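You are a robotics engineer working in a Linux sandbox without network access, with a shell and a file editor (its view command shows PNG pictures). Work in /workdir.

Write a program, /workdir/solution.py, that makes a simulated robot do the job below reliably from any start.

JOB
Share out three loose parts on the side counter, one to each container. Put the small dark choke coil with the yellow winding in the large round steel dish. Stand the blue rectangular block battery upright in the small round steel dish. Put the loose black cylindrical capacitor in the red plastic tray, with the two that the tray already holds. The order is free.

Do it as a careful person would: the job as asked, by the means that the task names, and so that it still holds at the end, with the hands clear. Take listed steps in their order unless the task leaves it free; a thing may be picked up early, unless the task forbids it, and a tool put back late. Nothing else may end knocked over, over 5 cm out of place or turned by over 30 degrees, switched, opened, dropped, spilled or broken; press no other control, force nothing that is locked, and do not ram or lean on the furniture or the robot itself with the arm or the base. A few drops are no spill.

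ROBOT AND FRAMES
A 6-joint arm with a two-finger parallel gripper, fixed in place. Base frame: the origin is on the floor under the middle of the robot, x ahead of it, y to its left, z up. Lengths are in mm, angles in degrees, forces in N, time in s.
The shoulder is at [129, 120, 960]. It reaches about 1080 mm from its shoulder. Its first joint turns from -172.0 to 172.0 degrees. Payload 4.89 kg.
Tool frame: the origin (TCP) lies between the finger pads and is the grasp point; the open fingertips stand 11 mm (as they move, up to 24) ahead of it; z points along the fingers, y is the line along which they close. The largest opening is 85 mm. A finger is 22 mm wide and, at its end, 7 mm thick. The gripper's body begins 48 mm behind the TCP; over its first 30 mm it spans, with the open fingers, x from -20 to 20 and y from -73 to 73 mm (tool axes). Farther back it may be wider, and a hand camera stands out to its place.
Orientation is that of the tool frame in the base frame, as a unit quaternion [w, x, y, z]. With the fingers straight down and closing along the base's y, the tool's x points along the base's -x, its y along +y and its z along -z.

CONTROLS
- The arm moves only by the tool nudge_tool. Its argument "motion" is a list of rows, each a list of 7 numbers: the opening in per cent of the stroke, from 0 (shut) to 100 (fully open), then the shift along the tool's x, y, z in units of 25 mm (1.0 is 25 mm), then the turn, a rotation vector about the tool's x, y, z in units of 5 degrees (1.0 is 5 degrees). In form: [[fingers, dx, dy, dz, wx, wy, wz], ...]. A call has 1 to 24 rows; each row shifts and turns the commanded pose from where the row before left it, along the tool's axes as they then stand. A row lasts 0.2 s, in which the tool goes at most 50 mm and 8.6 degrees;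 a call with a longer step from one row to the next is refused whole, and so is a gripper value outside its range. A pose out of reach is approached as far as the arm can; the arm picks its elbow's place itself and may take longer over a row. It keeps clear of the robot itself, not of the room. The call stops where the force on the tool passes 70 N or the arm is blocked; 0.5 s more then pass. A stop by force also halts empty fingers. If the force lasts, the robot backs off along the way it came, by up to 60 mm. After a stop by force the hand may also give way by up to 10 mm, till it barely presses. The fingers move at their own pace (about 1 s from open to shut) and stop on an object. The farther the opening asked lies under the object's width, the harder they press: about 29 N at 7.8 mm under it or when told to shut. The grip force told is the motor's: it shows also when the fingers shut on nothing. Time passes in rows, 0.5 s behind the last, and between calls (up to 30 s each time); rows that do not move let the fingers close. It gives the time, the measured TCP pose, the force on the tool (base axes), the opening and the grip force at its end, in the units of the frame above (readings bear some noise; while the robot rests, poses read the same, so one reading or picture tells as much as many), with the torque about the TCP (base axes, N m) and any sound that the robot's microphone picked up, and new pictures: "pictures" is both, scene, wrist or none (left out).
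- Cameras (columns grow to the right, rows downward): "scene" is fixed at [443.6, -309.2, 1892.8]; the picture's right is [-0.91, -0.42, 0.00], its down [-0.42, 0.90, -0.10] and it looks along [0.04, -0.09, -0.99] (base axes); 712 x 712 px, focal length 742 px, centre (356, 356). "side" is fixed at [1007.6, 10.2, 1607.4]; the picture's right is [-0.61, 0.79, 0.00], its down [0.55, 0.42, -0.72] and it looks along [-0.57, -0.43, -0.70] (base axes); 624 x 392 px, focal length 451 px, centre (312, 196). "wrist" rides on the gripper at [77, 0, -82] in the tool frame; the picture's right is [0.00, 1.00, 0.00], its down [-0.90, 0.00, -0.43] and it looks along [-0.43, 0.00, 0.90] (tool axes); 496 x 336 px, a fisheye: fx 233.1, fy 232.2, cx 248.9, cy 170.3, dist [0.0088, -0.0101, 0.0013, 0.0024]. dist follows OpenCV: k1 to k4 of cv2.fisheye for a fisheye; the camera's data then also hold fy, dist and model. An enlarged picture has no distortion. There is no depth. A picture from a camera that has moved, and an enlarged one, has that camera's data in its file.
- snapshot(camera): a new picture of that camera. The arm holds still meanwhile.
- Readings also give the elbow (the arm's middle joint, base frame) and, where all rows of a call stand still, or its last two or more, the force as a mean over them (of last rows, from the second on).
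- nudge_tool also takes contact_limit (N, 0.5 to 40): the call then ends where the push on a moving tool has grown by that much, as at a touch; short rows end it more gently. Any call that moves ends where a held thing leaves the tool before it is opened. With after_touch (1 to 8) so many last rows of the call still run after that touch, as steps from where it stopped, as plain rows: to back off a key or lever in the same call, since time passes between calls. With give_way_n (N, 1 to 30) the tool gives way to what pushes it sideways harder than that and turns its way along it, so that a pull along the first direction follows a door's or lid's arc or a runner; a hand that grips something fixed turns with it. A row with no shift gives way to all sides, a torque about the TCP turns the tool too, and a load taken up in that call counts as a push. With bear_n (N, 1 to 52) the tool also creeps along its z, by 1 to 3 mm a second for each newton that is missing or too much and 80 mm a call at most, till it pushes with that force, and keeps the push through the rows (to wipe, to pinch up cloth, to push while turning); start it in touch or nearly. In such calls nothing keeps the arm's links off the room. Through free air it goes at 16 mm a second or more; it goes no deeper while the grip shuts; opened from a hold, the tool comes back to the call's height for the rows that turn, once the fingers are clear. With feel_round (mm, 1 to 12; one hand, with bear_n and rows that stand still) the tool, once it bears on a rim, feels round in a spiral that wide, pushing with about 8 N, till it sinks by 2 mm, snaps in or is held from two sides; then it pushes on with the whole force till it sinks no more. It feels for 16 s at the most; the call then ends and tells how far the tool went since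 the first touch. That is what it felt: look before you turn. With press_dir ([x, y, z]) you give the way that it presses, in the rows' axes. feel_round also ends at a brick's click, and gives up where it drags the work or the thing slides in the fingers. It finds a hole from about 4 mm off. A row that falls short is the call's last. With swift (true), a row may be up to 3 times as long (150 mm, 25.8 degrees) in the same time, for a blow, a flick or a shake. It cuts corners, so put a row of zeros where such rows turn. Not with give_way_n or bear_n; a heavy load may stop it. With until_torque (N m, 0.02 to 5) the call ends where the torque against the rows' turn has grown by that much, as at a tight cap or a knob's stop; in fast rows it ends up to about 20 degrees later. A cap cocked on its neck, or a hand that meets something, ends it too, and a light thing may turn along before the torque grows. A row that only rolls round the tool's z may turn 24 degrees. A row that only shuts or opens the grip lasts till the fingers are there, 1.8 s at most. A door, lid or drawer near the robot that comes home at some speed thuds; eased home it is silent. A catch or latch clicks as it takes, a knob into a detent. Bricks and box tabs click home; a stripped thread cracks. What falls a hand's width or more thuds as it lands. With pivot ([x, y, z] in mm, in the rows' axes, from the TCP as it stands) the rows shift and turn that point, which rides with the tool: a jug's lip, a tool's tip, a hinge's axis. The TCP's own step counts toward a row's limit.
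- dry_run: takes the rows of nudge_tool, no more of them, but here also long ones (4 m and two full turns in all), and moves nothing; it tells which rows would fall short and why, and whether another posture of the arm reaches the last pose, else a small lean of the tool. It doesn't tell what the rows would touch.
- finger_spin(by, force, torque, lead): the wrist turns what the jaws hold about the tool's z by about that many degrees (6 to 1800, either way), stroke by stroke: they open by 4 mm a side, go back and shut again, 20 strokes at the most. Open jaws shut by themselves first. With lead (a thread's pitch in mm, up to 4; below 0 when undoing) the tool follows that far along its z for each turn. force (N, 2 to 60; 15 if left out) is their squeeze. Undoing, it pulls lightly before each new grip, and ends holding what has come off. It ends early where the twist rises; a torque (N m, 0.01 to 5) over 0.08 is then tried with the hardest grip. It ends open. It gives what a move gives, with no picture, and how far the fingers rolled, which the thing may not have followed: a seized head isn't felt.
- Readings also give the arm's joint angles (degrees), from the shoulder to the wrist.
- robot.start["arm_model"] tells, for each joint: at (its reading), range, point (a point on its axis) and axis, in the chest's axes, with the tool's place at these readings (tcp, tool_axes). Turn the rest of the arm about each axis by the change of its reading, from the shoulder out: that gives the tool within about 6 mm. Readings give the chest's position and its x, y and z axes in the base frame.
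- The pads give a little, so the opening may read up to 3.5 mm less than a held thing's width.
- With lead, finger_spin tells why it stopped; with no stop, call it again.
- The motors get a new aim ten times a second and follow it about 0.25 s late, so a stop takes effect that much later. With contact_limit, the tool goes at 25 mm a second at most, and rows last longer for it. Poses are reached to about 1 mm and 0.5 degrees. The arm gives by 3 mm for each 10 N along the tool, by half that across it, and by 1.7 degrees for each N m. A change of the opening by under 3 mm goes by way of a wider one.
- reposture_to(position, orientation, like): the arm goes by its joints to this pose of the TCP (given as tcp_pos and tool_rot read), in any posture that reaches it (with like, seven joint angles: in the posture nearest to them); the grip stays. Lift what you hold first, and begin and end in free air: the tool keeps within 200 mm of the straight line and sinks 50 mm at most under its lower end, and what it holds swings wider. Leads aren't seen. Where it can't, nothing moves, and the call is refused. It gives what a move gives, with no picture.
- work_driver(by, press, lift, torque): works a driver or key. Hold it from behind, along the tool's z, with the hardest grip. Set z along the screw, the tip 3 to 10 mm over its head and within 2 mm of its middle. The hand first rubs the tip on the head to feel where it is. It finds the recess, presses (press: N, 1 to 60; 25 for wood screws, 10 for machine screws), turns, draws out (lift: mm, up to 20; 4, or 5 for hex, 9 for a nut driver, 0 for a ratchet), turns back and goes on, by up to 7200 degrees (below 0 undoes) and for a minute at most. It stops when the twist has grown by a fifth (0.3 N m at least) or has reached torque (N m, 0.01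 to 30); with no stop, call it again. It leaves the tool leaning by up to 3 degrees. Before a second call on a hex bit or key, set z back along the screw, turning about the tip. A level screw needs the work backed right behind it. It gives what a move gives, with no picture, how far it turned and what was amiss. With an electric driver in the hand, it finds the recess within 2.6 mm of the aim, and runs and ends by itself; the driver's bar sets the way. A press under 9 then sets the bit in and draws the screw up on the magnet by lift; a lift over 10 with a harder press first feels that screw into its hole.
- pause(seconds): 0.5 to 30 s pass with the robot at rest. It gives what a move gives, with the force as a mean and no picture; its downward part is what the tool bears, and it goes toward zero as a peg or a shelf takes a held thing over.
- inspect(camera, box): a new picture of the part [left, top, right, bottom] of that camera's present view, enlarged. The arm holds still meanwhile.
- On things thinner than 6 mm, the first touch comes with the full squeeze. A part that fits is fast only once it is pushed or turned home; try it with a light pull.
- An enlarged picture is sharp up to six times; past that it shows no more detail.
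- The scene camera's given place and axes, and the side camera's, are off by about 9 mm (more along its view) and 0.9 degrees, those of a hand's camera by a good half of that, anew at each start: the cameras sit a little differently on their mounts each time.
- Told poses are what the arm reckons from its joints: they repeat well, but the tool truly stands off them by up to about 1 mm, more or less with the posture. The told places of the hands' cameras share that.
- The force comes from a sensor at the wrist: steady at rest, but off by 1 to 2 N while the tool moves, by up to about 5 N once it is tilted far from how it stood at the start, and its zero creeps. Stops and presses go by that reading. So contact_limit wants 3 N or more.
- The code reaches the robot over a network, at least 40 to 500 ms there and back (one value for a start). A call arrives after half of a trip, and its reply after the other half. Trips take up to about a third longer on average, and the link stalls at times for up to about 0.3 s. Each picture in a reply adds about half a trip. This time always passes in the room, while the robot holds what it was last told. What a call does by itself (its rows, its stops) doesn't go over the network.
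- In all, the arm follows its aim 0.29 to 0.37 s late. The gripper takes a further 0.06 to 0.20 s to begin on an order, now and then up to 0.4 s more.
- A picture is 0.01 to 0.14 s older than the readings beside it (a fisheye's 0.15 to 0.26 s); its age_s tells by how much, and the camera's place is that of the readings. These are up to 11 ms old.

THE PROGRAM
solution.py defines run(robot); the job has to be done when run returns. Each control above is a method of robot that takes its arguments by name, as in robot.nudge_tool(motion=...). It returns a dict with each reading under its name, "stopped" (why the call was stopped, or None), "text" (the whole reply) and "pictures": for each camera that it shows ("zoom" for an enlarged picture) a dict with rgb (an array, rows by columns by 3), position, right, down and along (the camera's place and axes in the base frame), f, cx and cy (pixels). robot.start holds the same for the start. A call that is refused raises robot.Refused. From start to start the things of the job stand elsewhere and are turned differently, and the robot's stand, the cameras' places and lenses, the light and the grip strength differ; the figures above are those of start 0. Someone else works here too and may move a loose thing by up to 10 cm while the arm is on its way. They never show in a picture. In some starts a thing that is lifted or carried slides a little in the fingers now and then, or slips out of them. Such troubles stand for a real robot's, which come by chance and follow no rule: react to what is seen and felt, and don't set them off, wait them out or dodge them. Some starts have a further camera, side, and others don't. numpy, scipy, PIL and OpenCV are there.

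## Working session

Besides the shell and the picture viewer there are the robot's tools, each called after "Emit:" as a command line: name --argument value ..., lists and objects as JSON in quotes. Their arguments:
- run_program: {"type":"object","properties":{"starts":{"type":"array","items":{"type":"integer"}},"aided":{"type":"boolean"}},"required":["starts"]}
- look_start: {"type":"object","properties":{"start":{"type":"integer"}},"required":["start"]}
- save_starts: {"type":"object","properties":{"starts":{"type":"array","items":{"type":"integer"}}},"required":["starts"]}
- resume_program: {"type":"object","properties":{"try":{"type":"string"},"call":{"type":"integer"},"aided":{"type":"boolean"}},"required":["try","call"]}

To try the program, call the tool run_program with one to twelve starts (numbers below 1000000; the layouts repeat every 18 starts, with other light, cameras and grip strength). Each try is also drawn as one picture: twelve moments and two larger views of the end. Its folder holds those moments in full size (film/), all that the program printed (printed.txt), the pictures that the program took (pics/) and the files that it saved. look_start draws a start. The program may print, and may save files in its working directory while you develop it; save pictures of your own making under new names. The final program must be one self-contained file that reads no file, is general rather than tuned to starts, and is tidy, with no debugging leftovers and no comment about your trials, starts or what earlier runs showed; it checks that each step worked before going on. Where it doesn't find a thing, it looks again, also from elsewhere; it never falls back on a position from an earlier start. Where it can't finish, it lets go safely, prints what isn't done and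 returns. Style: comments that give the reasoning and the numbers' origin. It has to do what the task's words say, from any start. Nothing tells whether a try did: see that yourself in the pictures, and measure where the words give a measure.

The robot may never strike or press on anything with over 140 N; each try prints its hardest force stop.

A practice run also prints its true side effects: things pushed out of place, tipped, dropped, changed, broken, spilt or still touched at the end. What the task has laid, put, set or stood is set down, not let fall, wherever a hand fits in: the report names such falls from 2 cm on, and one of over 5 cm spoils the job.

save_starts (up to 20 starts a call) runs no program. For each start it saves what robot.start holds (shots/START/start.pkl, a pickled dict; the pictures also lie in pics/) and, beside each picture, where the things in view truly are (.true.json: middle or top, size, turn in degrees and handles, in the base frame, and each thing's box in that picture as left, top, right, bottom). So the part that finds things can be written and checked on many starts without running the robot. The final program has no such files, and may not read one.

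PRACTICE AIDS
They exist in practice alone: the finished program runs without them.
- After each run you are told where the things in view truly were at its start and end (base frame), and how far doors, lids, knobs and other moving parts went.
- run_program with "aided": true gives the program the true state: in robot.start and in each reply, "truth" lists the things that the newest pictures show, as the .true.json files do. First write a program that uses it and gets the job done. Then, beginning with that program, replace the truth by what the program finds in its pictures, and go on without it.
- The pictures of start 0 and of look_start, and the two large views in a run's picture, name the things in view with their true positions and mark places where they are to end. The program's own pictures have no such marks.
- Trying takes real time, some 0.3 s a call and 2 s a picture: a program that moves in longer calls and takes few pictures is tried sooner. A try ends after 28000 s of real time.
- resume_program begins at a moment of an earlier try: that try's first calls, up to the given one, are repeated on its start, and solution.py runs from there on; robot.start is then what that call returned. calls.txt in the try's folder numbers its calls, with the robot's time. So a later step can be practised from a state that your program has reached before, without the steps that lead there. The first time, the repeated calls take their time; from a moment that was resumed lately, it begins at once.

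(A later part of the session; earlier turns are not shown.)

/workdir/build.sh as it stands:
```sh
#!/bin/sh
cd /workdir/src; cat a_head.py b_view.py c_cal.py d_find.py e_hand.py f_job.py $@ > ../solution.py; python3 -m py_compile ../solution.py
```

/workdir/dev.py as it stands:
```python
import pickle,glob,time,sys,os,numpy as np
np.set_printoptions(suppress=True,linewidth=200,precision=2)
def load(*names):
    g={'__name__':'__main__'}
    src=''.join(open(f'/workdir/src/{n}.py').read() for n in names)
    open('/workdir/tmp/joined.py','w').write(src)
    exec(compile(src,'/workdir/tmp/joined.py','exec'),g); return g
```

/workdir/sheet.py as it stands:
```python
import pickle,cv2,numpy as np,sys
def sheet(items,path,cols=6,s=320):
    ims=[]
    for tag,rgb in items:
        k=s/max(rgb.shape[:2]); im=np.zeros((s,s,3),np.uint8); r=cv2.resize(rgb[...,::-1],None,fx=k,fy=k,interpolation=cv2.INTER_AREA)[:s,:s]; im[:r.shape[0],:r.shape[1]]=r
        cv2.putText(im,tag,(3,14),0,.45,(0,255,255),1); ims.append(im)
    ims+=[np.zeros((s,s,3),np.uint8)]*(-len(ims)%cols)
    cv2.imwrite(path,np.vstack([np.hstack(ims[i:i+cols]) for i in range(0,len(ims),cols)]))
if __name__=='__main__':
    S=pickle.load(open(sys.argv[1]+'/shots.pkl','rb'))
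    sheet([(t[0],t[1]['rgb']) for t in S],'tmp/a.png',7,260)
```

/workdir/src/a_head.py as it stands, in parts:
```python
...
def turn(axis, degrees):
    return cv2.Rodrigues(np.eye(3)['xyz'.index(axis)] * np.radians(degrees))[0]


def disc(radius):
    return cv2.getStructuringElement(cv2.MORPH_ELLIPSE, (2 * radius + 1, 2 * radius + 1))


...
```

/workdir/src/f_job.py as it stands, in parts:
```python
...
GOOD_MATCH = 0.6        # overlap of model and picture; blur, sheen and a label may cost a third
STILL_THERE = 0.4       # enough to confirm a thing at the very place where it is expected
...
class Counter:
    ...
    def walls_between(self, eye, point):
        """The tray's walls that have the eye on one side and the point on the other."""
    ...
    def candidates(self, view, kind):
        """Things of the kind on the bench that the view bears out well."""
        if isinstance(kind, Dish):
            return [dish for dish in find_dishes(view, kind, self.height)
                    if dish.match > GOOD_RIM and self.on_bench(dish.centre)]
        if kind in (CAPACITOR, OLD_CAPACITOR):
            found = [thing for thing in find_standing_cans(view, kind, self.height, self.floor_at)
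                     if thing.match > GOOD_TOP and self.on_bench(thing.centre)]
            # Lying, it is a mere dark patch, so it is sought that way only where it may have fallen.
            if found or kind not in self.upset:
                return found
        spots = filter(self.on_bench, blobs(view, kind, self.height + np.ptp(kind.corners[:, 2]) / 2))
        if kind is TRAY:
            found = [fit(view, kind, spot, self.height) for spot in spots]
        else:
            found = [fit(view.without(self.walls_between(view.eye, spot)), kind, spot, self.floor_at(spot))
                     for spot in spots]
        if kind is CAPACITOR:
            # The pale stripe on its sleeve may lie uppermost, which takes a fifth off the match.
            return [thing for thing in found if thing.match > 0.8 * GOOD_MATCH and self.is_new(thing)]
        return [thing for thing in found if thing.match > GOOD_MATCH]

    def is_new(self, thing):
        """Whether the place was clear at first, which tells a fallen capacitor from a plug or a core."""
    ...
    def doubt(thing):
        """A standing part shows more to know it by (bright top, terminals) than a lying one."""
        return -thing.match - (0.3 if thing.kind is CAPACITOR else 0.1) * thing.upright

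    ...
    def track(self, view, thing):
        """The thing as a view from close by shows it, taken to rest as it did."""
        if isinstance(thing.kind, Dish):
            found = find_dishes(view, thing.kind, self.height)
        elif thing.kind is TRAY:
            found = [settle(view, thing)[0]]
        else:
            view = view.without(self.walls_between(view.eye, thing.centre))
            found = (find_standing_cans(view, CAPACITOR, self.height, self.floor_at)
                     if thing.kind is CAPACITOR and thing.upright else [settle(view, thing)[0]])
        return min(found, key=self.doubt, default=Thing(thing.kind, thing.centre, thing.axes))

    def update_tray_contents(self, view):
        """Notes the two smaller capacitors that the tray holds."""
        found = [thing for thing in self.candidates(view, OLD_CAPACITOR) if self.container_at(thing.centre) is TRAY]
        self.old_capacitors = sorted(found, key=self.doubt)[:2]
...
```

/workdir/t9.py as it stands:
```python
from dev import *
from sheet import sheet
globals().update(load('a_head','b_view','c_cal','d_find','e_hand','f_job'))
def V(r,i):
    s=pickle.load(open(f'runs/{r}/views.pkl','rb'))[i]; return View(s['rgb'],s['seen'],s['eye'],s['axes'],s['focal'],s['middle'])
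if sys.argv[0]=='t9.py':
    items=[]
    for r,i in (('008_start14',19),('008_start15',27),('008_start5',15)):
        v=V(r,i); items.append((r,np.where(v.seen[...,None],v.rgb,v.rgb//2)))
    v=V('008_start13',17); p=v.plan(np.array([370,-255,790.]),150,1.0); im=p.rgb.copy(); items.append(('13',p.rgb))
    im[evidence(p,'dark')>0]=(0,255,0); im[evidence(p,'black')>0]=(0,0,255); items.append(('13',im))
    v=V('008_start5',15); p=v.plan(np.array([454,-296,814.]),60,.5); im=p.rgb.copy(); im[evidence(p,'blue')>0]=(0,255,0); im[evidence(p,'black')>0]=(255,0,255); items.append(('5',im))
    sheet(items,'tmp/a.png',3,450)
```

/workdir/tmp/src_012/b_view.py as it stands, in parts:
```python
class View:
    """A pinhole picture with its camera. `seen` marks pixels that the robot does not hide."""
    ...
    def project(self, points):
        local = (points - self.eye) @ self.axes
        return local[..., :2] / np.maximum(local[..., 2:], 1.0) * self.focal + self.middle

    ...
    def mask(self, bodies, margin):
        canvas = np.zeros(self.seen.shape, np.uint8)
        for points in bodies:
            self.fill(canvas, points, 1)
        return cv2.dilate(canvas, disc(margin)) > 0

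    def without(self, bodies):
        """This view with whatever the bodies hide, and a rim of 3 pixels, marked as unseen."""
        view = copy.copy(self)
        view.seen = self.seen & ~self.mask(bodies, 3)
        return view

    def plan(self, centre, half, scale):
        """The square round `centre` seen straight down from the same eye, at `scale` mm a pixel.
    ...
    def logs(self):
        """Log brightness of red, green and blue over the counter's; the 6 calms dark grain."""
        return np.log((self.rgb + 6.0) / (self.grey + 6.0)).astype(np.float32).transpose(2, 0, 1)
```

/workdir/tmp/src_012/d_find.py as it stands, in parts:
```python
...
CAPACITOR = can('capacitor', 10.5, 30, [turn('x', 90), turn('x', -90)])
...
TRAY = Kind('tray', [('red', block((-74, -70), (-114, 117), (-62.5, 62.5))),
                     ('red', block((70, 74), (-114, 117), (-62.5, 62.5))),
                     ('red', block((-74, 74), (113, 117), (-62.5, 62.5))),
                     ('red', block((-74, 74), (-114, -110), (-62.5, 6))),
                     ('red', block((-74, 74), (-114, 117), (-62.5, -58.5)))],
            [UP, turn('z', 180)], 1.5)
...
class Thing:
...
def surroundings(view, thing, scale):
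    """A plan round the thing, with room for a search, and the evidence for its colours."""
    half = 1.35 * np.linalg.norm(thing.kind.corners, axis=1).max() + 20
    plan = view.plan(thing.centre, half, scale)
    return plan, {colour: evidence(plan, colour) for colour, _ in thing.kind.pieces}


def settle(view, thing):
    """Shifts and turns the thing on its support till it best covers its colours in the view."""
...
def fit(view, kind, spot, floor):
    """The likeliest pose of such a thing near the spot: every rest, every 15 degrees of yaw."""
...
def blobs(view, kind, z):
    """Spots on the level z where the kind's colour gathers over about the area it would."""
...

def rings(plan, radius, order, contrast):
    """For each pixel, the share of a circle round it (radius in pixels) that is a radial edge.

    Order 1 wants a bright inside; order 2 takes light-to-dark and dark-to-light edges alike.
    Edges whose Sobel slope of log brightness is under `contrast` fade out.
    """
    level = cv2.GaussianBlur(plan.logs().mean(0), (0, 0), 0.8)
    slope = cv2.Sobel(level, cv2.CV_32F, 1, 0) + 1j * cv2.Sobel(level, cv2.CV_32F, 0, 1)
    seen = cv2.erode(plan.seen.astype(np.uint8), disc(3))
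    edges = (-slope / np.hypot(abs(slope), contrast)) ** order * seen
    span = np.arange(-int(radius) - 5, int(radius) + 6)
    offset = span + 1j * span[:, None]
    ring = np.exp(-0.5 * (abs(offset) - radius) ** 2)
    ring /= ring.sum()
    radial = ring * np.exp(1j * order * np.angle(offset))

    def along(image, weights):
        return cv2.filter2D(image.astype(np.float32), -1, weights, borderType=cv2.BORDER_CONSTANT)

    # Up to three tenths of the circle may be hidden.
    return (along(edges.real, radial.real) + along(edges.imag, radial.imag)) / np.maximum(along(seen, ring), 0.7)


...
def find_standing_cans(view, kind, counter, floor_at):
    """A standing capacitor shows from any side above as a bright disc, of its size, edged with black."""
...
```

```bash
cd /workdir && cut -c1-210 runs/013_start1/log.txt | grep -v '^  place' | sed -n 20,400p | grep -v '^    go .* err .*\]  gap' | head -120
```

```text
   small dish@[487.9, -512.2, 789.5] yaw 0 z[0.0, 0.0, 1.0] m0.78 
   large dish@[745.7, -583.1, 789.5] yaw 0 z[0.0, 0.0, 1.0] m0.75 
   battery@[653.3, -269.1, 813.5] yaw 156 z[0.0, 0.0, 1.0] m0.84 
   capacitor@[645.8, -346.3, 804.5] yaw 0 z[0.0, 0.0, 1.0] m0.91 
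   choke@[620.3, -308.0, 805.5] yaw 130 z[0.0, 0.0, 1.0] m0.94
  cand 14 tray 0.2s tray@[324.5, -354.3, 852.0] yaw -60 z[0.0, 0.0, 1.0] m0.97
  cand 14 old capacitor 0.8s old capacitor@[342.3, -321.1, 802.5] yaw 0 z[0.0, 0.0, 1.0] m0.92 old capacitor@[369.9, -349.2, 802.5] yaw 0 z[0.0, 0.0, 1.0] m0.93
EXAMINE tray@[324.5, -354.3, 852.0] yaw -60 z[0.0, 0.0, 1.0] m0.97  0
  cand 15 battery 0.7s battery@[653.2, -269.5, 813.5] yaw 154 z[0.0, 0.0, 1.0] m0.86
EXAMINE battery@[653.2, -269.5, 813.5] yaw 154 z[0.0, 0.0, 1.0] m0.86  2943
PLAN battery small dish [653.2, -269.5, 832.4, 63.9, 0.0] 26 42 0 room 18.8 0.6s
  settle 16 battery@[653.4, -269.2, 813.5] yaw 153 z[0.0, 0.0, 1.0] m0.84 [0.2, 0.3, 0.0]
PICKED 26.3
    go [487.9, -512.2, 829.4, 60.0, 0.0] err [0.0, 0.0, 9.7, -0.1, -0.3] STOP gap 26.3 F [-0.3, 0.1, 0.4] t 94.0 stopped in row 16: the force on the tool changed by as much as was ask 
    go [487.9, -512.2, 829.4, 60.0, 0.0] err [0.1, 0.0, 9.7, -0.1, -0.2] STOP gap 26.3 F [-0.6, -0.1, 0.5] t 95.5 stopped in row 3: the force on the tool changed by as much as was aske 
SET
  cand 18 battery 0.6s battery@[487.9, -512.6, 817.5] yaw 151 z[0.0, 0.0, 1.0] m0.89
EXAMINE battery@[487.9, -512.6, 817.5] yaw 151 z[0.0, 0.0, 1.0] m0.89 home 0
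  cand 19 capacitor 0.2s capacitor@[645.6, -346.2, 804.5] yaw 0 z[0.0, 0.0, 1.0] m0.92
EXAMINE capacitor@[645.6, -346.2, 804.5] yaw 0 z[0.0, 0.0, 1.0] m0.92  1525
PLAN capacitor tray [645.6, -346.2, 817.7, 120.0, 0.0] 21 37 0 room 15.2 4.6s
PICKED 21.6
    go [645.1, -346.1, 978.4, 119.6, 0.0] err [-0.3, -0.4, -1.0, -0.0, -0.2] STOP gap 0.0 F [-0.4, 0.3, -1.1] t 132.9 stopped in row 9: the held thing left the tool; the commanded pose is  ['heard: thud']
  cand 21 capacitor 0.8s capacitor@[627.2, -393.4, 800.0] yaw 46 z[0.7, -0.7, 0.0] m0.82
  cand 22 capacitor 0.9s capacitor@[514.9, -476.0, 804.0] yaw 73 z[-1.0, 0.3, 0.0] m0.70 capacitor@[628.2, -393.0, 800.0] yaw 43 z[0.7, -0.7, 0.0] m0.73
EXAMINE capacitor@[628.2, -393.0, 800.0] yaw 43 z[0.7, -0.7, 0.0] m0.73  1630
PLAN capacitor tray [628.2, -393.0, 817.1, 42.9, 0.0] 30 46 0 room 13.7 2.2s
  settle 23 capacitor@[624.1, -396.9, 800.0] yaw 42 z[0.7, -0.7, 0.0] m0.66 [-4.1, -3.9, 0.0]
  ! pick it is no longer where it was
  cand 24 capacitor 0.8s capacitor@[518.4, -482.8, 800.0] yaw 28 z[0.5, -0.9, 0.0] m0.80 capacitor@[628.5, -393.0, 800.0] yaw 43 z[0.7, -0.7, 0.0] m0.72
  cand 34 capacitor 1.6s capacitor@[624.5, -396.7, 800.0] yaw 42 z[0.7, -0.7, 0.0] m0.65
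  cand 34 capacitor 1.4s capacitor@[624.6, -396.7, 800.0] yaw 42 z[0.7, -0.7, 0.0] m0.65
SURVEY 8.8s missing [] 
   tray@[324.5, -354.3, 852.0] yaw -60 z[0.0, 0.0, 1.0] m0.97 
   small dish@[487.9, -512.2, 789.5] yaw 0 z[0.0, 0.0, 1.0] m0.78 
   large dish@[745.7, -583.1, 789.5] yaw 0 z[0.0, 0.0, 1.0] m0.75 
   battery@[487.9, -512.6, 817.5] yaw 151 z[0.0, 0.0, 1.0] m0.89 
   capacitor@[624.6, -396.7, 800.0] yaw 42 z[0.7, -0.7, 0.0] m0.65 
   choke@[620.3, -308.0, 805.5] yaw 130 z[0.0, 0.0, 1.0] m0.94 
   old capacitor@[369.9, -349.2, 802.5] yaw 0 z[0.0, 0.0, 1.0] m0.93 
   old capacitor@[342.3, -321.1, 802.5] yaw 0 z[0.0, 0.0, 1.0] m0.92
  cand 35 capacitor 0.9s capacitor@[722.0, -516.5, 800.0] yaw 101 z[1.0, 0.2, 0.0] m0.82 capacitor@[511.1, -484.9, 804.0] yaw 139 z[-0.7, -0.8, 0.0] m0.57 capacitor@[627.3, -393.2, 800.0] yaw 45 z[0.7, -0.7, 0.
  ! examine the capacitor is nowhere to be seen
  cand 37 choke 0.4s choke@[620.2, -308.4, 805.5] yaw 130 z[0.0, 0.0, 1.0] m0.93 choke@[620.0, -308.5, 805.5] yaw 130 z[0.0, 0.0, 1.0] m0.93
EXAMINE choke@[620.0, -308.5, 805.5] yaw 130 z[0.0, 0.0, 1.0] m0.93  1269
PLAN choke large dish [617.3, -310.8, 818.2, 40.2, -15.0] 40 56 0 room 20.9 0.7s
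  settle 38 choke@[552.6, -385.4, 805.5] yaw 6 z[0.0, 0.0, 1.0] m0.00 [-67.3, -76.9, 0.0]
  ! pick it is no longer where it was
  cand 39 choke 0.4s choke@[711.1, -328.1, 805.5] yaw 135 z[0.0, 0.0, 1.0] m0.91 choke@[711.0, -328.2, 805.5] yaw 134 z[0.0, 0.0, 1.0] m0.91
  cand 40 choke 0.4s choke@[711.3, -328.2, 805.5] yaw 134 z[0.0, 0.0, 1.0] m0.93 choke@[711.2, -328.2, 805.5] yaw 135 z[0.0, 0.0, 1.0] m0.92
EXAMINE choke@[711.3, -328.2, 805.5] yaw 134 z[0.0, 0.0, 1.0] m0.93  1246
PLAN choke large dish [708.8, -330.6, 818.2, 44.0, -15.0] 40 56 0 room 15.6 0.6s
  settle 41 choke@[711.3, -328.0, 805.5] yaw 134 z[0.0, 0.0, 1.0] m0.91 [-0.0, 0.2, 0.0]
PICKED 40.0
    go [743.2, -585.6, 825.2, 45.0, -15.0] err [0.1, -0.1, 7.5, 0.3, -0.1] STOP gap 40.0 F [-1.0, 0.1, 0.6] t 246.3 stopped in row 18: the force on the tool changed by as much as was ask 
    go [743.2, -585.6, 825.2, 45.0, -15.0] err [0.2, -0.1, 7.5, 0.4, -0.1] STOP gap 40.0 F [-1.1, 0.4, 0.9] t 247.9 stopped in row 4: the force on the tool changed by as much as was aske 
SET
  cand 43 choke 0.4s choke@[745.3, -583.2, 819.5] yaw 136 z[0.0, 0.0, 1.0] m0.92 choke@[745.2, -583.3, 819.5] yaw 135 z[0.0, 0.0, 1.0] m0.93
EXAMINE choke@[745.2, -583.3, 819.5] yaw 135 z[0.0, 0.0, 1.0] m0.93 home 559
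  cand 44 battery 0.5s battery@[487.7, -512.4, 817.5] yaw 150 z[0.0, 0.0, 1.0] m0.89
EXAMINE battery@[487.7, -512.4, 817.5] yaw 150 z[0.0, 0.0, 1.0] m0.89 home 24
  cand 45 capacitor 1.0s capacitor@[624.4, -396.9, 800.0] yaw 42 z[0.7, -0.7, 0.0] m0.71 capacitor@[624.4, -397.1, 800.0] yaw 42 z[0.7, -0.7, 0.0] m0.71
  cand 46 capacitor 0.8s capacitor@[724.5, -518.1, 800.0] yaw 90 z[1.0, 0.0, 0.0] m0.60 capacitor@[510.5, -484.4, 804.0] yaw 142 z[-0.6, -0.8, 0.0] m0.56 capacitor@[626.7, -393.6, 800.0] yaw 49 z[0.8, -0.7, 0.0
EXAMINE capacitor@[626.7, -393.6, 800.0] yaw 49 z[0.8, -0.7, 0.0] m0.67  690
PLAN capacitor tray [626.7, -393.6, 817.7, -40.7, 0.0] 21 37 0 room 24.7 3.9s
  settle 47 capacitor@[624.3, -395.0, 800.0] yaw 56 z[0.8, -0.6, 0.0] m0.72 [-2.4, -1.5, 0.0]
PICKED 22.0
    go [291.7, -345.4, 977.4, -60.2, 0.0] err [184.8, -28.6, 0.0, 11.2, -0.4] STOP gap 0.0 F [-1.7, 1.1, 0.8] t 299.5 stopped in row 10: the held thing left the tool; the commanded pose is ['heard: thud']
  cand 48 capacitor 1.3s capacitor@[519.5, -313.2, 800.0] yaw -14 z[0.2, 1.0, 0.0] m0.87 capacitor@[483.6, -468.7, 800.0] yaw 111 z[-0.9, -0.4, 0.0] m0.63
  cand 49 capacitor 0.7s capacitor@[491.9, -466.7, 800.0] yaw 105 z[-1.0, -0.3, 0.0] m0.74 capacitor@[520.1, -312.7, 800.0] yaw 165 z[0.3, 1.0, 0.0] m0.92
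EXAMINE capacitor@[520.1, -312.7, 800.0] yaw 165 z[0.3, 1.0, 0.0] m0.92  4
PLAN capacitor tray [520.1, -312.7, 817.7, -104.9, 0.0] 21 37 0 room 13.0 5.0s
  settle 50 capacitor@[519.8, -311.6, 800.0] yaw 167 z[0.2, 1.0, 0.0] m0.75 [-0.3, 1.0, 0.0]
PICKED 22.0
  settle 51 tray@[326.4, -356.3, 852.0] yaw -60 z[0.0, 0.0, 1.0] m0.92 [1.8, -2.0, 0.0]
  ! set_down it slipped out of the fingers
  cand 52 capacitor 0.5s capacitor@[271.4, -358.8, 804.0] yaw 26 z[-0.4, 0.9, 0.0] m0.92
EXAMINE capacitor@[271.4, -358.8, 804.0] yaw 26 z[-0.4, 0.9, 0.0] m0.92 home 34
PLAN capacitor tray NONE 0.2s
  cand 53 battery 0.4s battery@[487.4, -512.3, 817.5] yaw 150 z[0.0, 0.0, 1.0] m0.90
EXAMINE battery@[487.4, -512.3, 817.5] yaw 150 z[0.0, 0.0, 1.0] m0.90 home 0
  cand 54 choke 0.4s choke@[745.3, -582.9, 819.5] yaw 135 z[0.0, 0.0, 1.0] m0.94 choke@[745.3, -582.9, 819.5] yaw 136 z[0.0, 0.0, 1.0] m0.94
EXAMINE choke@[745.3, -582.9, 819.5] yaw 135 z[0.0, 0.0, 1.0] m0.94 home 549
  cand 55 capacitor 0.7s capacitor@[271.8, -359.0, 804.0] yaw 28 z[-0.5, 0.9, 0.0] m0.95
EXAMINE capacitor@[271.8, -359.0, 804.0] yaw 28 z[-0.5, 0.9, 0.0] m0.95 home 32
```

View /workdir/runs/013_start1/film.png

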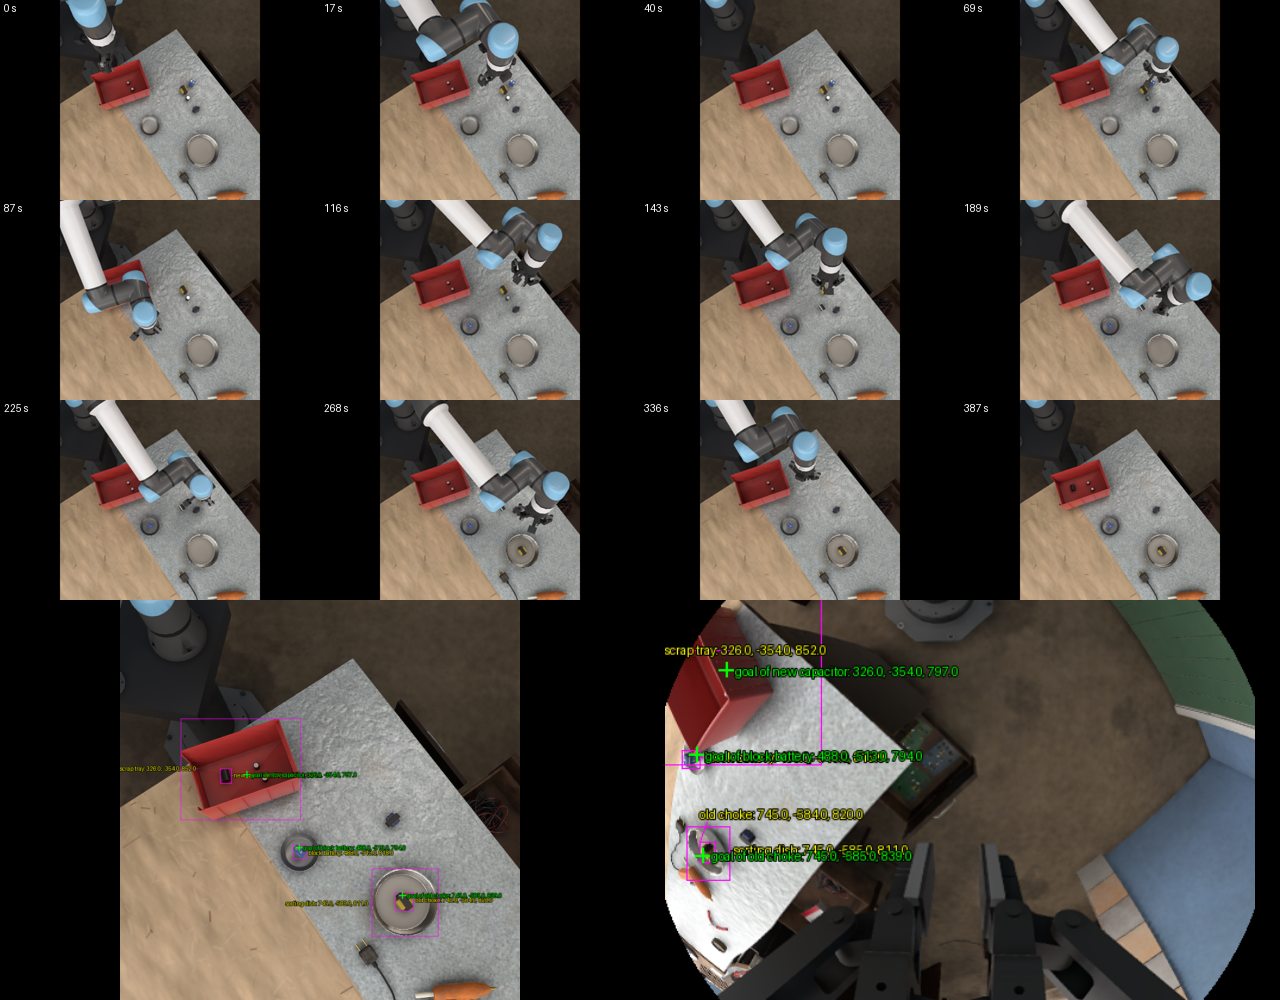

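```bash
cd /workdir && cat > t14.py <<'E'
from t9 import *
items=[]
for i,spots in ((22,[(514.9,-476,804),(628,-393,800)]),(23,[(624,-397,800)]),(24,[(518,-483,800)]),(35,[(722,-516,800),(511,-485,804),(627,-393,800)]),(34,[(624,-397,800)]),(46,[(724,-518,800)]),(48,[(519,-313,800),(483,-468,800)]),(49,[(492,-467,800),(520,-313,800)]),(47,[(624,-395,800)]),(52,[(271,-359,804)])):
    v=V('013_start1',i)
    for s in spots:
        t=fit(v,CAPACITOR,np.array(s,float),s[2]-10); p=v.plan(t.centre,45,0.4); im=p.rgb.copy()
        cv2.polylines(im,[cv2.convexHull(p.project(t.corners).astype(np.int32))],True,(0,255,0),1)
        items.append((f'{i} {t.match:.2f}',im))
sheet(items,'tmp/a.png',5,300)
E
python3 t14.py
```

```text
(no output)
```

View /workdir/tmp/a.png

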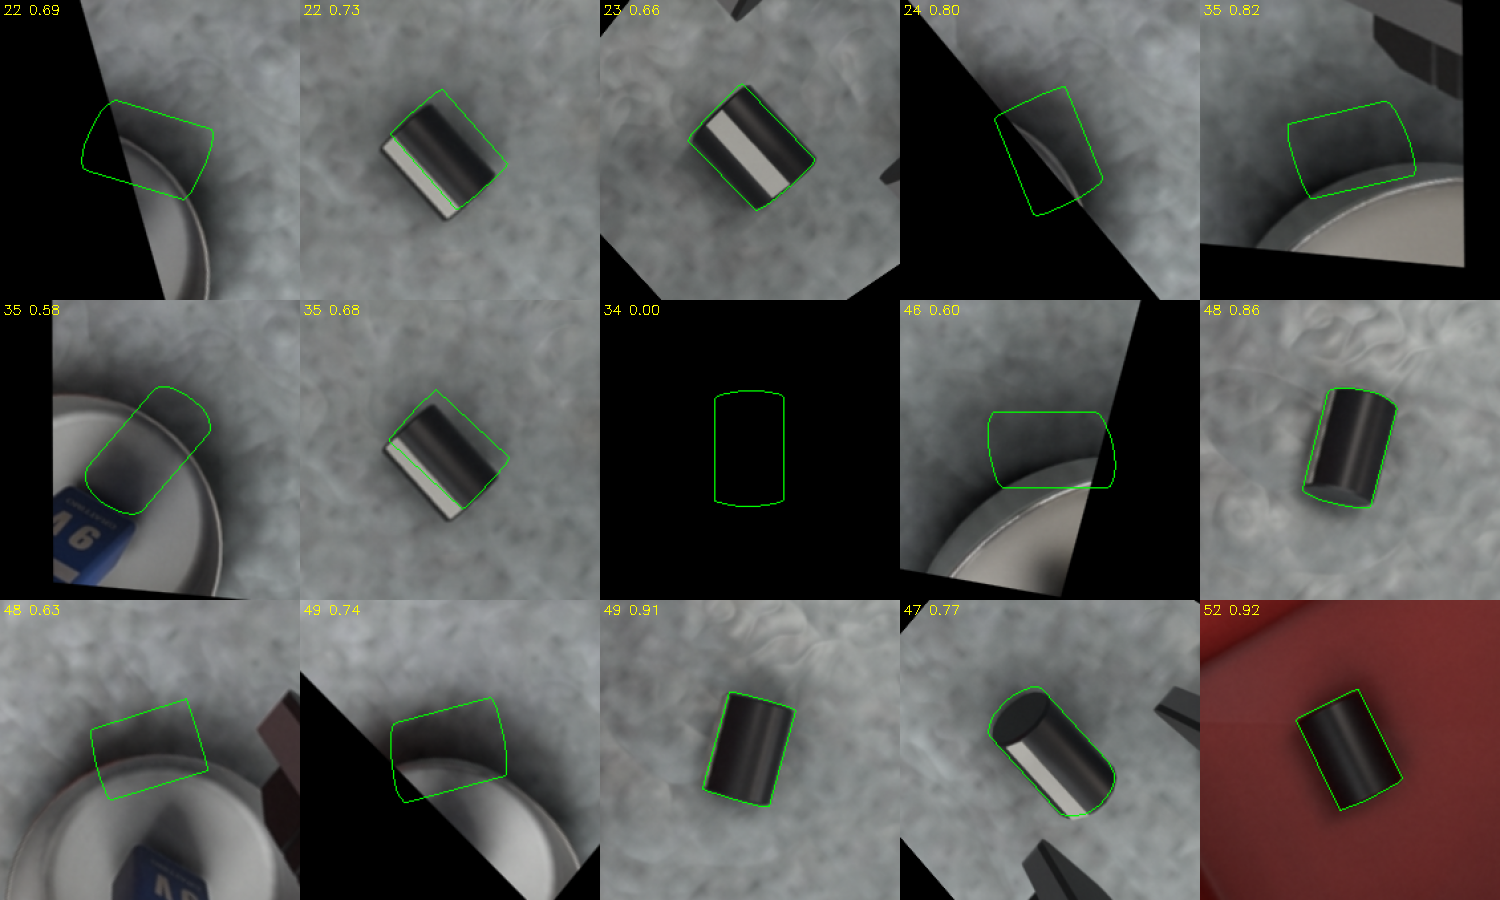

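```bash
cd /workdir && python3 - <<'E'
def edit(p,*pairs):
    s=open(p).read()
    for a,b in pairs:
        assert s.count(a)==1,(p,a,s.count(a))
        s=s.replace(a,b)
    open(p,'w').write(s)
edit('src/d_find.py',
('''def rings(plan, radius, order, contrast):
    """For each pixel, the share of a circle round it (radius in pixels) that is a radial edge.

    Order 1 wants a bright inside; order 2 takes light-to-dark and dark-to-light edges alike.
    Edges whose Sobel slope of log brightness is under `contrast` fade out.
    """
    level = cv2.GaussianBlur(plan.logs().mean(0), (0, 0), 0.8)
    slope = cv2.Sobel(level, cv2.CV_32F, 1, 0) + 1j * cv2.Sobel(level, cv2.CV_32F, 0, 1)
    seen = cv2.erode(plan.seen.astype(np.uint8), disc(3))
    edges = (-slope / np.hypot(abs(slope), contrast)) ** order * seen
''','''def edge_map(level, order, contrast):
    """Edges as complex numbers of length up to 1, which turn `order` times as fast as the edge.

    Order 1 tells light-to-dark from dark-to-light; order 2 takes both alike. Edges whose Sobel
    slope is under `contrast` fade out.
    """
    level = cv2.GaussianBlur(level.astype(np.float32), (0, 0), 0.8)
    slope = cv2.Sobel(level, cv2.CV_32F, 1, 0) + 1j * cv2.Sobel(level, cv2.CV_32F, 0, 1)
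    return (-slope / np.hypot(abs(slope), contrast)) ** order


def snap(view, thing):
    """Moves the thing by up to 8 mm and 16 degrees, onto the sharpest outline of its shape.

    The match is the share of the outline that is a sharp edge, so a shadow gets little.
    """
    scale, reach = thing.kind.scale, 16
    plan, _ = surroundings(view, thing, scale)
    edges = edge_map(plan.logs().mean(0), 2, 0.25) * cv2.erode(plan.seen.astype(np.uint8), disc(3))
    results = []
    for twist in range(-16, 17, 4):
        turned = Thing(thing.kind, thing.centre, turn('z', twist) @ thing.axes)
        outline = edge_map(plan.mask([turned.corners], 0), 2, 10)[reach:-reach, reach:-reach]
        score = sum(cv2.matchTemplate(np.float32(part(edges)), np.float32(part(outline)), cv2.TM_CCORR)
                    for part in (np.real, np.imag))
        _, peak, _, (u, v) = cv2.minMaxLoc(score)
        shift = scale * np.array([u - reach, reach - v, 0])
        results.append(Thing(thing.kind, thing.centre + shift, turned.axes, peak / abs(outline).sum()))
    return max(results, key=lambda result: result.match)


def rings(plan, radius, order, contrast):
    """For each pixel, the share of a circle round it (radius in pixels) that is a radial edge."""
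    seen = cv2.erode(plan.seen.astype(np.uint8), disc(3))
    edges = edge_map(plan.logs().mean(0), order, contrast) * seen
'''))
E
cat > t14.py <<'E'
from t9 import *
items=[]
C=[('013_start1',i,s) for i,spots in ((22,[(514.9,-476,804),(628,-393,800)]),(23,[(624,-397,800)]),(24,[(518,-483,800)]),(35,[(722,-516,800),(511,-485,804),(627,-393,800)]),(46,[(724,-518,800)]),(48,[(519,-313,800),(483,-468,800)]),(49,[(492,-467,800),(520,-313,800)]),(47,[(624,-395,800)]),(52,[(271,-359,804)]))for s in spots]
C+=[('013_start1',i,(624,-397,800)) for i in range(25,35)]
C+=[('011_start11',i,s) for i,s in ((21,(579,-207,800)),(22,(579,-207,800)),(24,(338,-230,804)),(30,(338,-230,804)),(31,(338,-230,804)))]
for r,i,s in C:
    v=V(r,i)
    t=fit(v,CAPACITOR,np.array(s,float),s[2]-10)
    if t.match==0: continue
    t0=time.time(); u=snap(v,t); dt=time.time()-t0; p=v.plan(t.centre,35,0.3); im=p.rgb.copy()
    cv2.polylines(im,[cv2.convexHull(p.project(u.corners).astype(np.int32))],True,(0,255,0),1)
    items.append((f'{i} {t.match:.2f} {u.match:.2f} {u.centre[0]:.0f} {u.centre[1]:.0f}',im))
print(dt)
sheet(items,'tmp/a.png',6,240)
E
python3 t14.py
```

```text
0.03670692443847656
```

View /workdir/tmp/a.png

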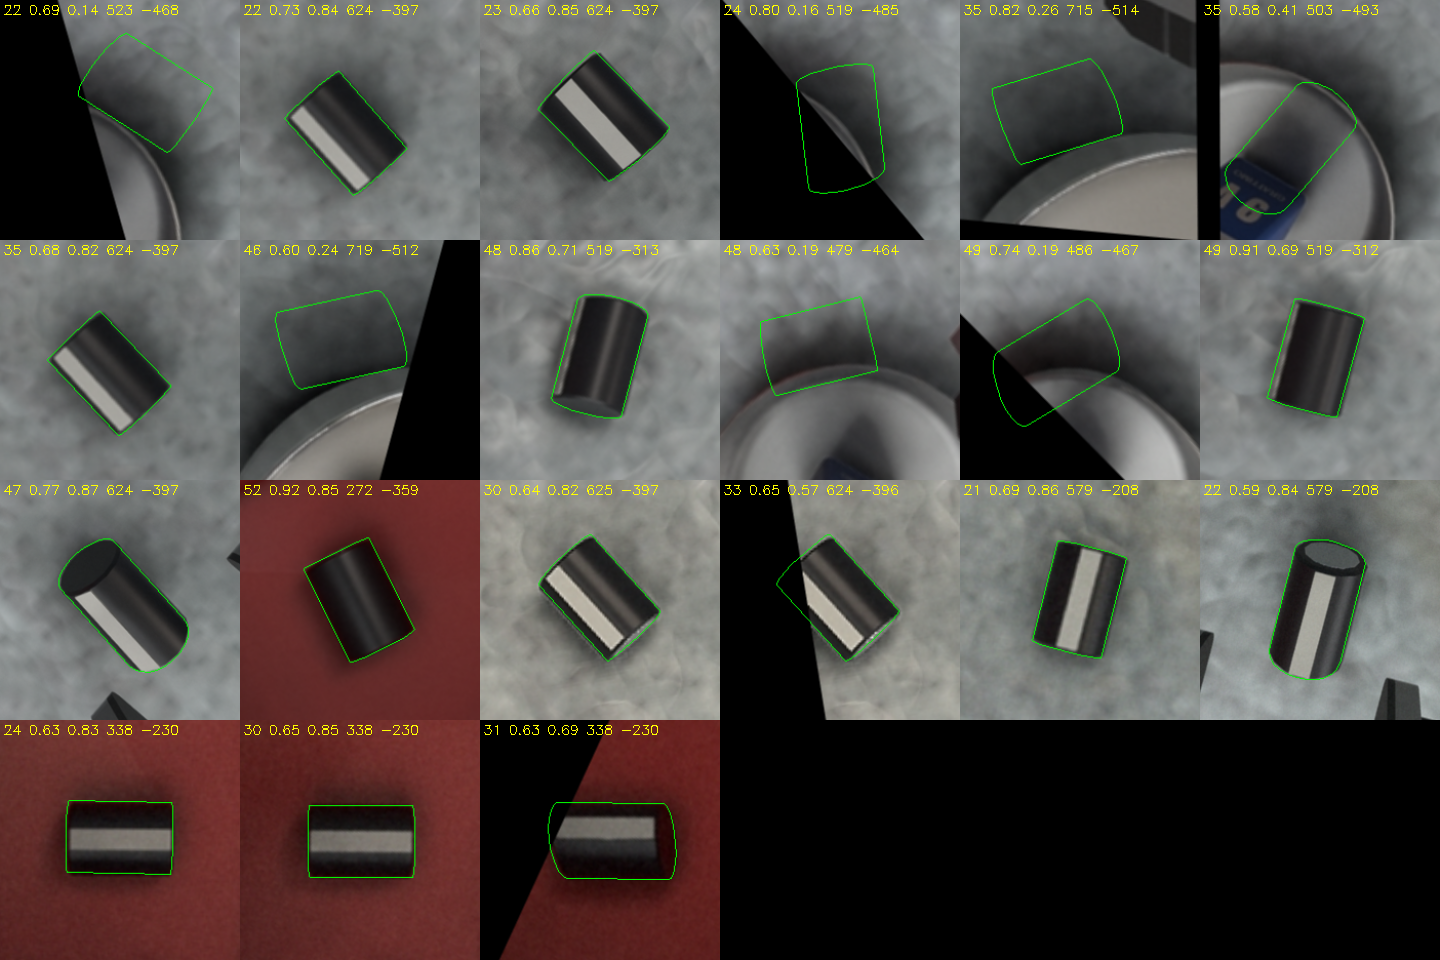

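```bash
cd /workdir && python3 - <<'E'
def edit(p,*pairs):
    s=open(p).read()
    for a,b in pairs:
        assert s.count(a)==1,(p,a,s.count(a))
        s=s.replace(a,b)
    open(p,'w').write(s)
edit('src/f_job.py',
("""            # The pale stripe on its sleeve may lie uppermost, which takes a fifth off the match.
            return [thing for thing in found if thing.match > 0.8 * GOOD_MATCH and self.is_new(thing)]
""","""            # Colour only tells roughly: its sleeve has a pale stripe, and shadows can be as dark.
            found = filter(self.is_new, (snap(view, thing) for thing in found if thing.match > STILL_THERE))
"""),
("""        elif thing.kind is TRAY:
            found = [settle(view, thing)[0]]
        else:
            view = view.without(self.walls_between(view.eye, thing.centre))
            found = (find_standing_cans(view, CAPACITOR, self.height, self.floor_at)
                     if thing.kind is CAPACITOR and thing.upright else [settle(view, thing)[0]])
""","""        elif thing.kind is TRAY:
            found = [settle(view, thing)[0]]
        else:
            view = view.without(self.walls_between(view.eye, thing.centre))
            if thing.kind is not CAPACITOR:
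                found = [settle(view, thing)[0]]
            elif thing.upright:
                found = find_standing_cans(view, CAPACITOR, self.height, self.floor_at)
            else:
                found = [snap(view, thing)]
"""),
("""        \"\"\"A standing part shows more to know it by (bright top, terminals) than a lying one.\"\"\"
""","""        \"\"\"A standing part shows more to know it by (bright top, terminals) than a lying one.\"\"\"
"""))
E
cat > t15.py <<'E'
from t9 import *
import re
items=[]
for r in sys.argv[1:]:
    S=pickle.load(open(f'runs/{r}/views.pkl','rb')); L=open(f'runs/{r}/log.txt').read()
    c0=np.array(eval(re.search(r'CAL (\[[^\]]*\])',L)[1]))
    sc=[i for i,s in enumerate(S) if s['cam']=='scene']
    for i,s in enumerate(S):
        if i<5 or s['held']: continue
        v=View(s['rgb'],s['seen'],s['eye'],s['axes'],s['focal'],s['middle'])
        for spot in blobs(v,CAPACITOR,c0[2]+15):
            if np.linalg.norm(spot-c0)>450: continue
            t=fit(v,CAPACITOR,spot,c0[2])
            if t.match>.4:
                u=snap(v,t)
                if u.match>.55:
                    p=v.plan(u.centre,35,0.5); im=p.rgb.copy()
                    cv2.polylines(im,[cv2.convexHull(p.project(u.corners).astype(np.int32))],True,(0,255,0),1)
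                    items.append((f'{r[9:]} {i} {t.match:.2f} {u.match:.2f}',im))
print(len(items)); sheet(items[:60],'tmp/a.png',10,160)
E
timeout 570 python3 t15.py 013_start100 013_start102 013_start103 013_start17
```

```text
6
```

View /workdir/tmp/a.png

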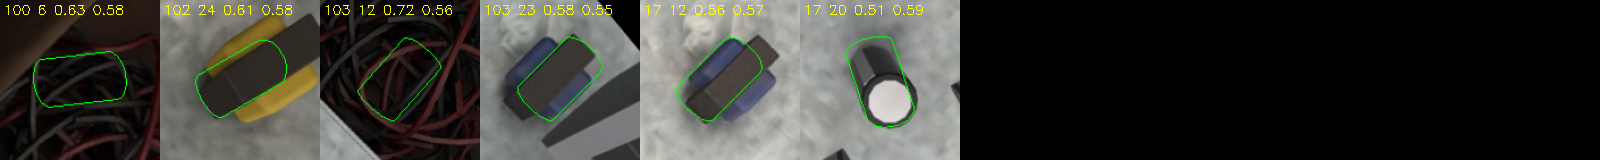

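```bash
cd /workdir && grep -B6 -A3 'set_down it slipped' runs/013_start1/log.txt | cut -c1-250; echo; grep -h -B3 'left the tool' runs/*/log.txt | grep -E 'left the tool' | cut -c1-140; ./build.sh z_debug.py
```

```text
  place tray 7.0 [291.7, -345.4, 821.7, -60.2, 0.0] 0.2s
    go [520.3, -311.9, 977.0, -104.7, 0.4] err [0.5, 0.4, 0.3, -0.0, -0.2]  gap 22.0 F [-0.3, -0.8, -0.8] t 335.9  
    go [291.7, -345.4, 977.0, -60.2, 0.0] err [-0.0, -0.3, 0.0, -0.1, -0.2]  gap 22.0 F [0.2, 0.0, -0.5] t 339.4  
    go [291.7, -345.4, 974.7, -60.2, 0.0] err [0.3, 0.3, 0.0, 0.0, 0.2]  gap 22.0 F [-0.9, 0.0, -0.2] t 341.1  
  settle 51 tray@[326.4, -356.3, 852.0] yaw -60 z[0.0, 0.0, 1.0] m0.92 [1.8, -2.0, 0.0]
    go [291.7, -345.4, 843.7, -60.2, 0.0] err [-0.2, 0.3, 0.2, 0.0, -0.2]  gap 0.0 F [-0.4, -0.3, 0.1] t 349.1  
  ! set_down it slipped out of the fingers
    go [291.5, -345.1, 879.5, -60.2, -0.2] err [0.1, 0.3, 0.2, 0.0, 0.0]  gap 20.9 F [-0.5, 0.4, -0.5] t 354.1  
    go [291.6, -344.8, 919.7, -60.2, -0.2] err [0.0, 0.2, -0.4, 0.0, 0.0]  gap 20.9 F [-1.0, 0.4, -0.6] t 356.4  
    go [318.2, -391.1, 970.4, -60.0, 15.0] err [-0.4, 0.2, 0.3, -0.1, 0.0]  gap 20.9 F [-0.4, -0.8, -0.3] t 358.6  

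    go [622.0, -310.2, 899.6, -51.4, 15.2] err [-0.1, -0.3, -49.8, 0.0, -0.2] STOP gap 0.0 F [0.0, -0.2, 0.0] t 152.5 stopped in row 1: the 
    go [346.5, -479.6, 1030.3, -80.0, 15.0] err [0.5, 77.3, -56.0, -4.9, -14.9] STOP gap 0.0 F [0.1, 0.4, 0.2] t 305.8 stopped in row 1: the
    go [455.5, -160.7, 978.1, 21.1, 0.0] err [-0.1, -0.2, -0.4, 0.3, -0.2] STOP gap 0.0 F [-0.2, 0.0, 0.0] t 120.5 stopped in row 11: the he
    go [544.0, -492.9, 981.7, -45.0, 15.0] err [-7.1, 17.1, -0.1, 0.7, 0.3] STOP gap 0.0 F [-0.1, -0.2, -0.9] t 82.0 stopped in row 12: the 
    go [608.6, -259.5, 977.9, 0.0, -0.1] err [0.1, 0.5, -38.9, -0.0, 0.1] STOP gap 0.0 F [0.1, 0.3, 1.0] t 108.6 stopped in row 8: the held 
    go [649.8, -226.0, 970.4, 40.0, 15.0] err [-152.8, -167.3, -67.8, 8.0, -14.9] STOP gap 0.0 F [0.6, 0.6, 0.6] t 181.8 stopped in row 1: t
  ! examine a move was stopped: stopped in row 1: the held thing left the tool; the commanded pose is now the measured one
    go [645.1, -346.1, 978.4, 119.6, 0.0] err [-0.3, -0.4, -1.0, -0.0, -0.2] STOP gap 0.0 F [-0.4, 0.3, -1.1] t 132.9 stopped in row 9: the 
    go [291.7, -345.4, 977.4, -60.2, 0.0] err [184.8, -28.6, 0.0, 11.2, -0.4] STOP gap 0.0 F [-1.7, 1.1, 0.8] t 299.5 stopped in row 10: the
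    go [499.9, -575.3, 902.0, 0.0, 0.0] err [69.9, 129.9, 0.0, 0.7, 0.0] STOP gap 0.0 F [-1.0, -1.6, -0.5] t 78.8 stopped in row 11: the hel
```

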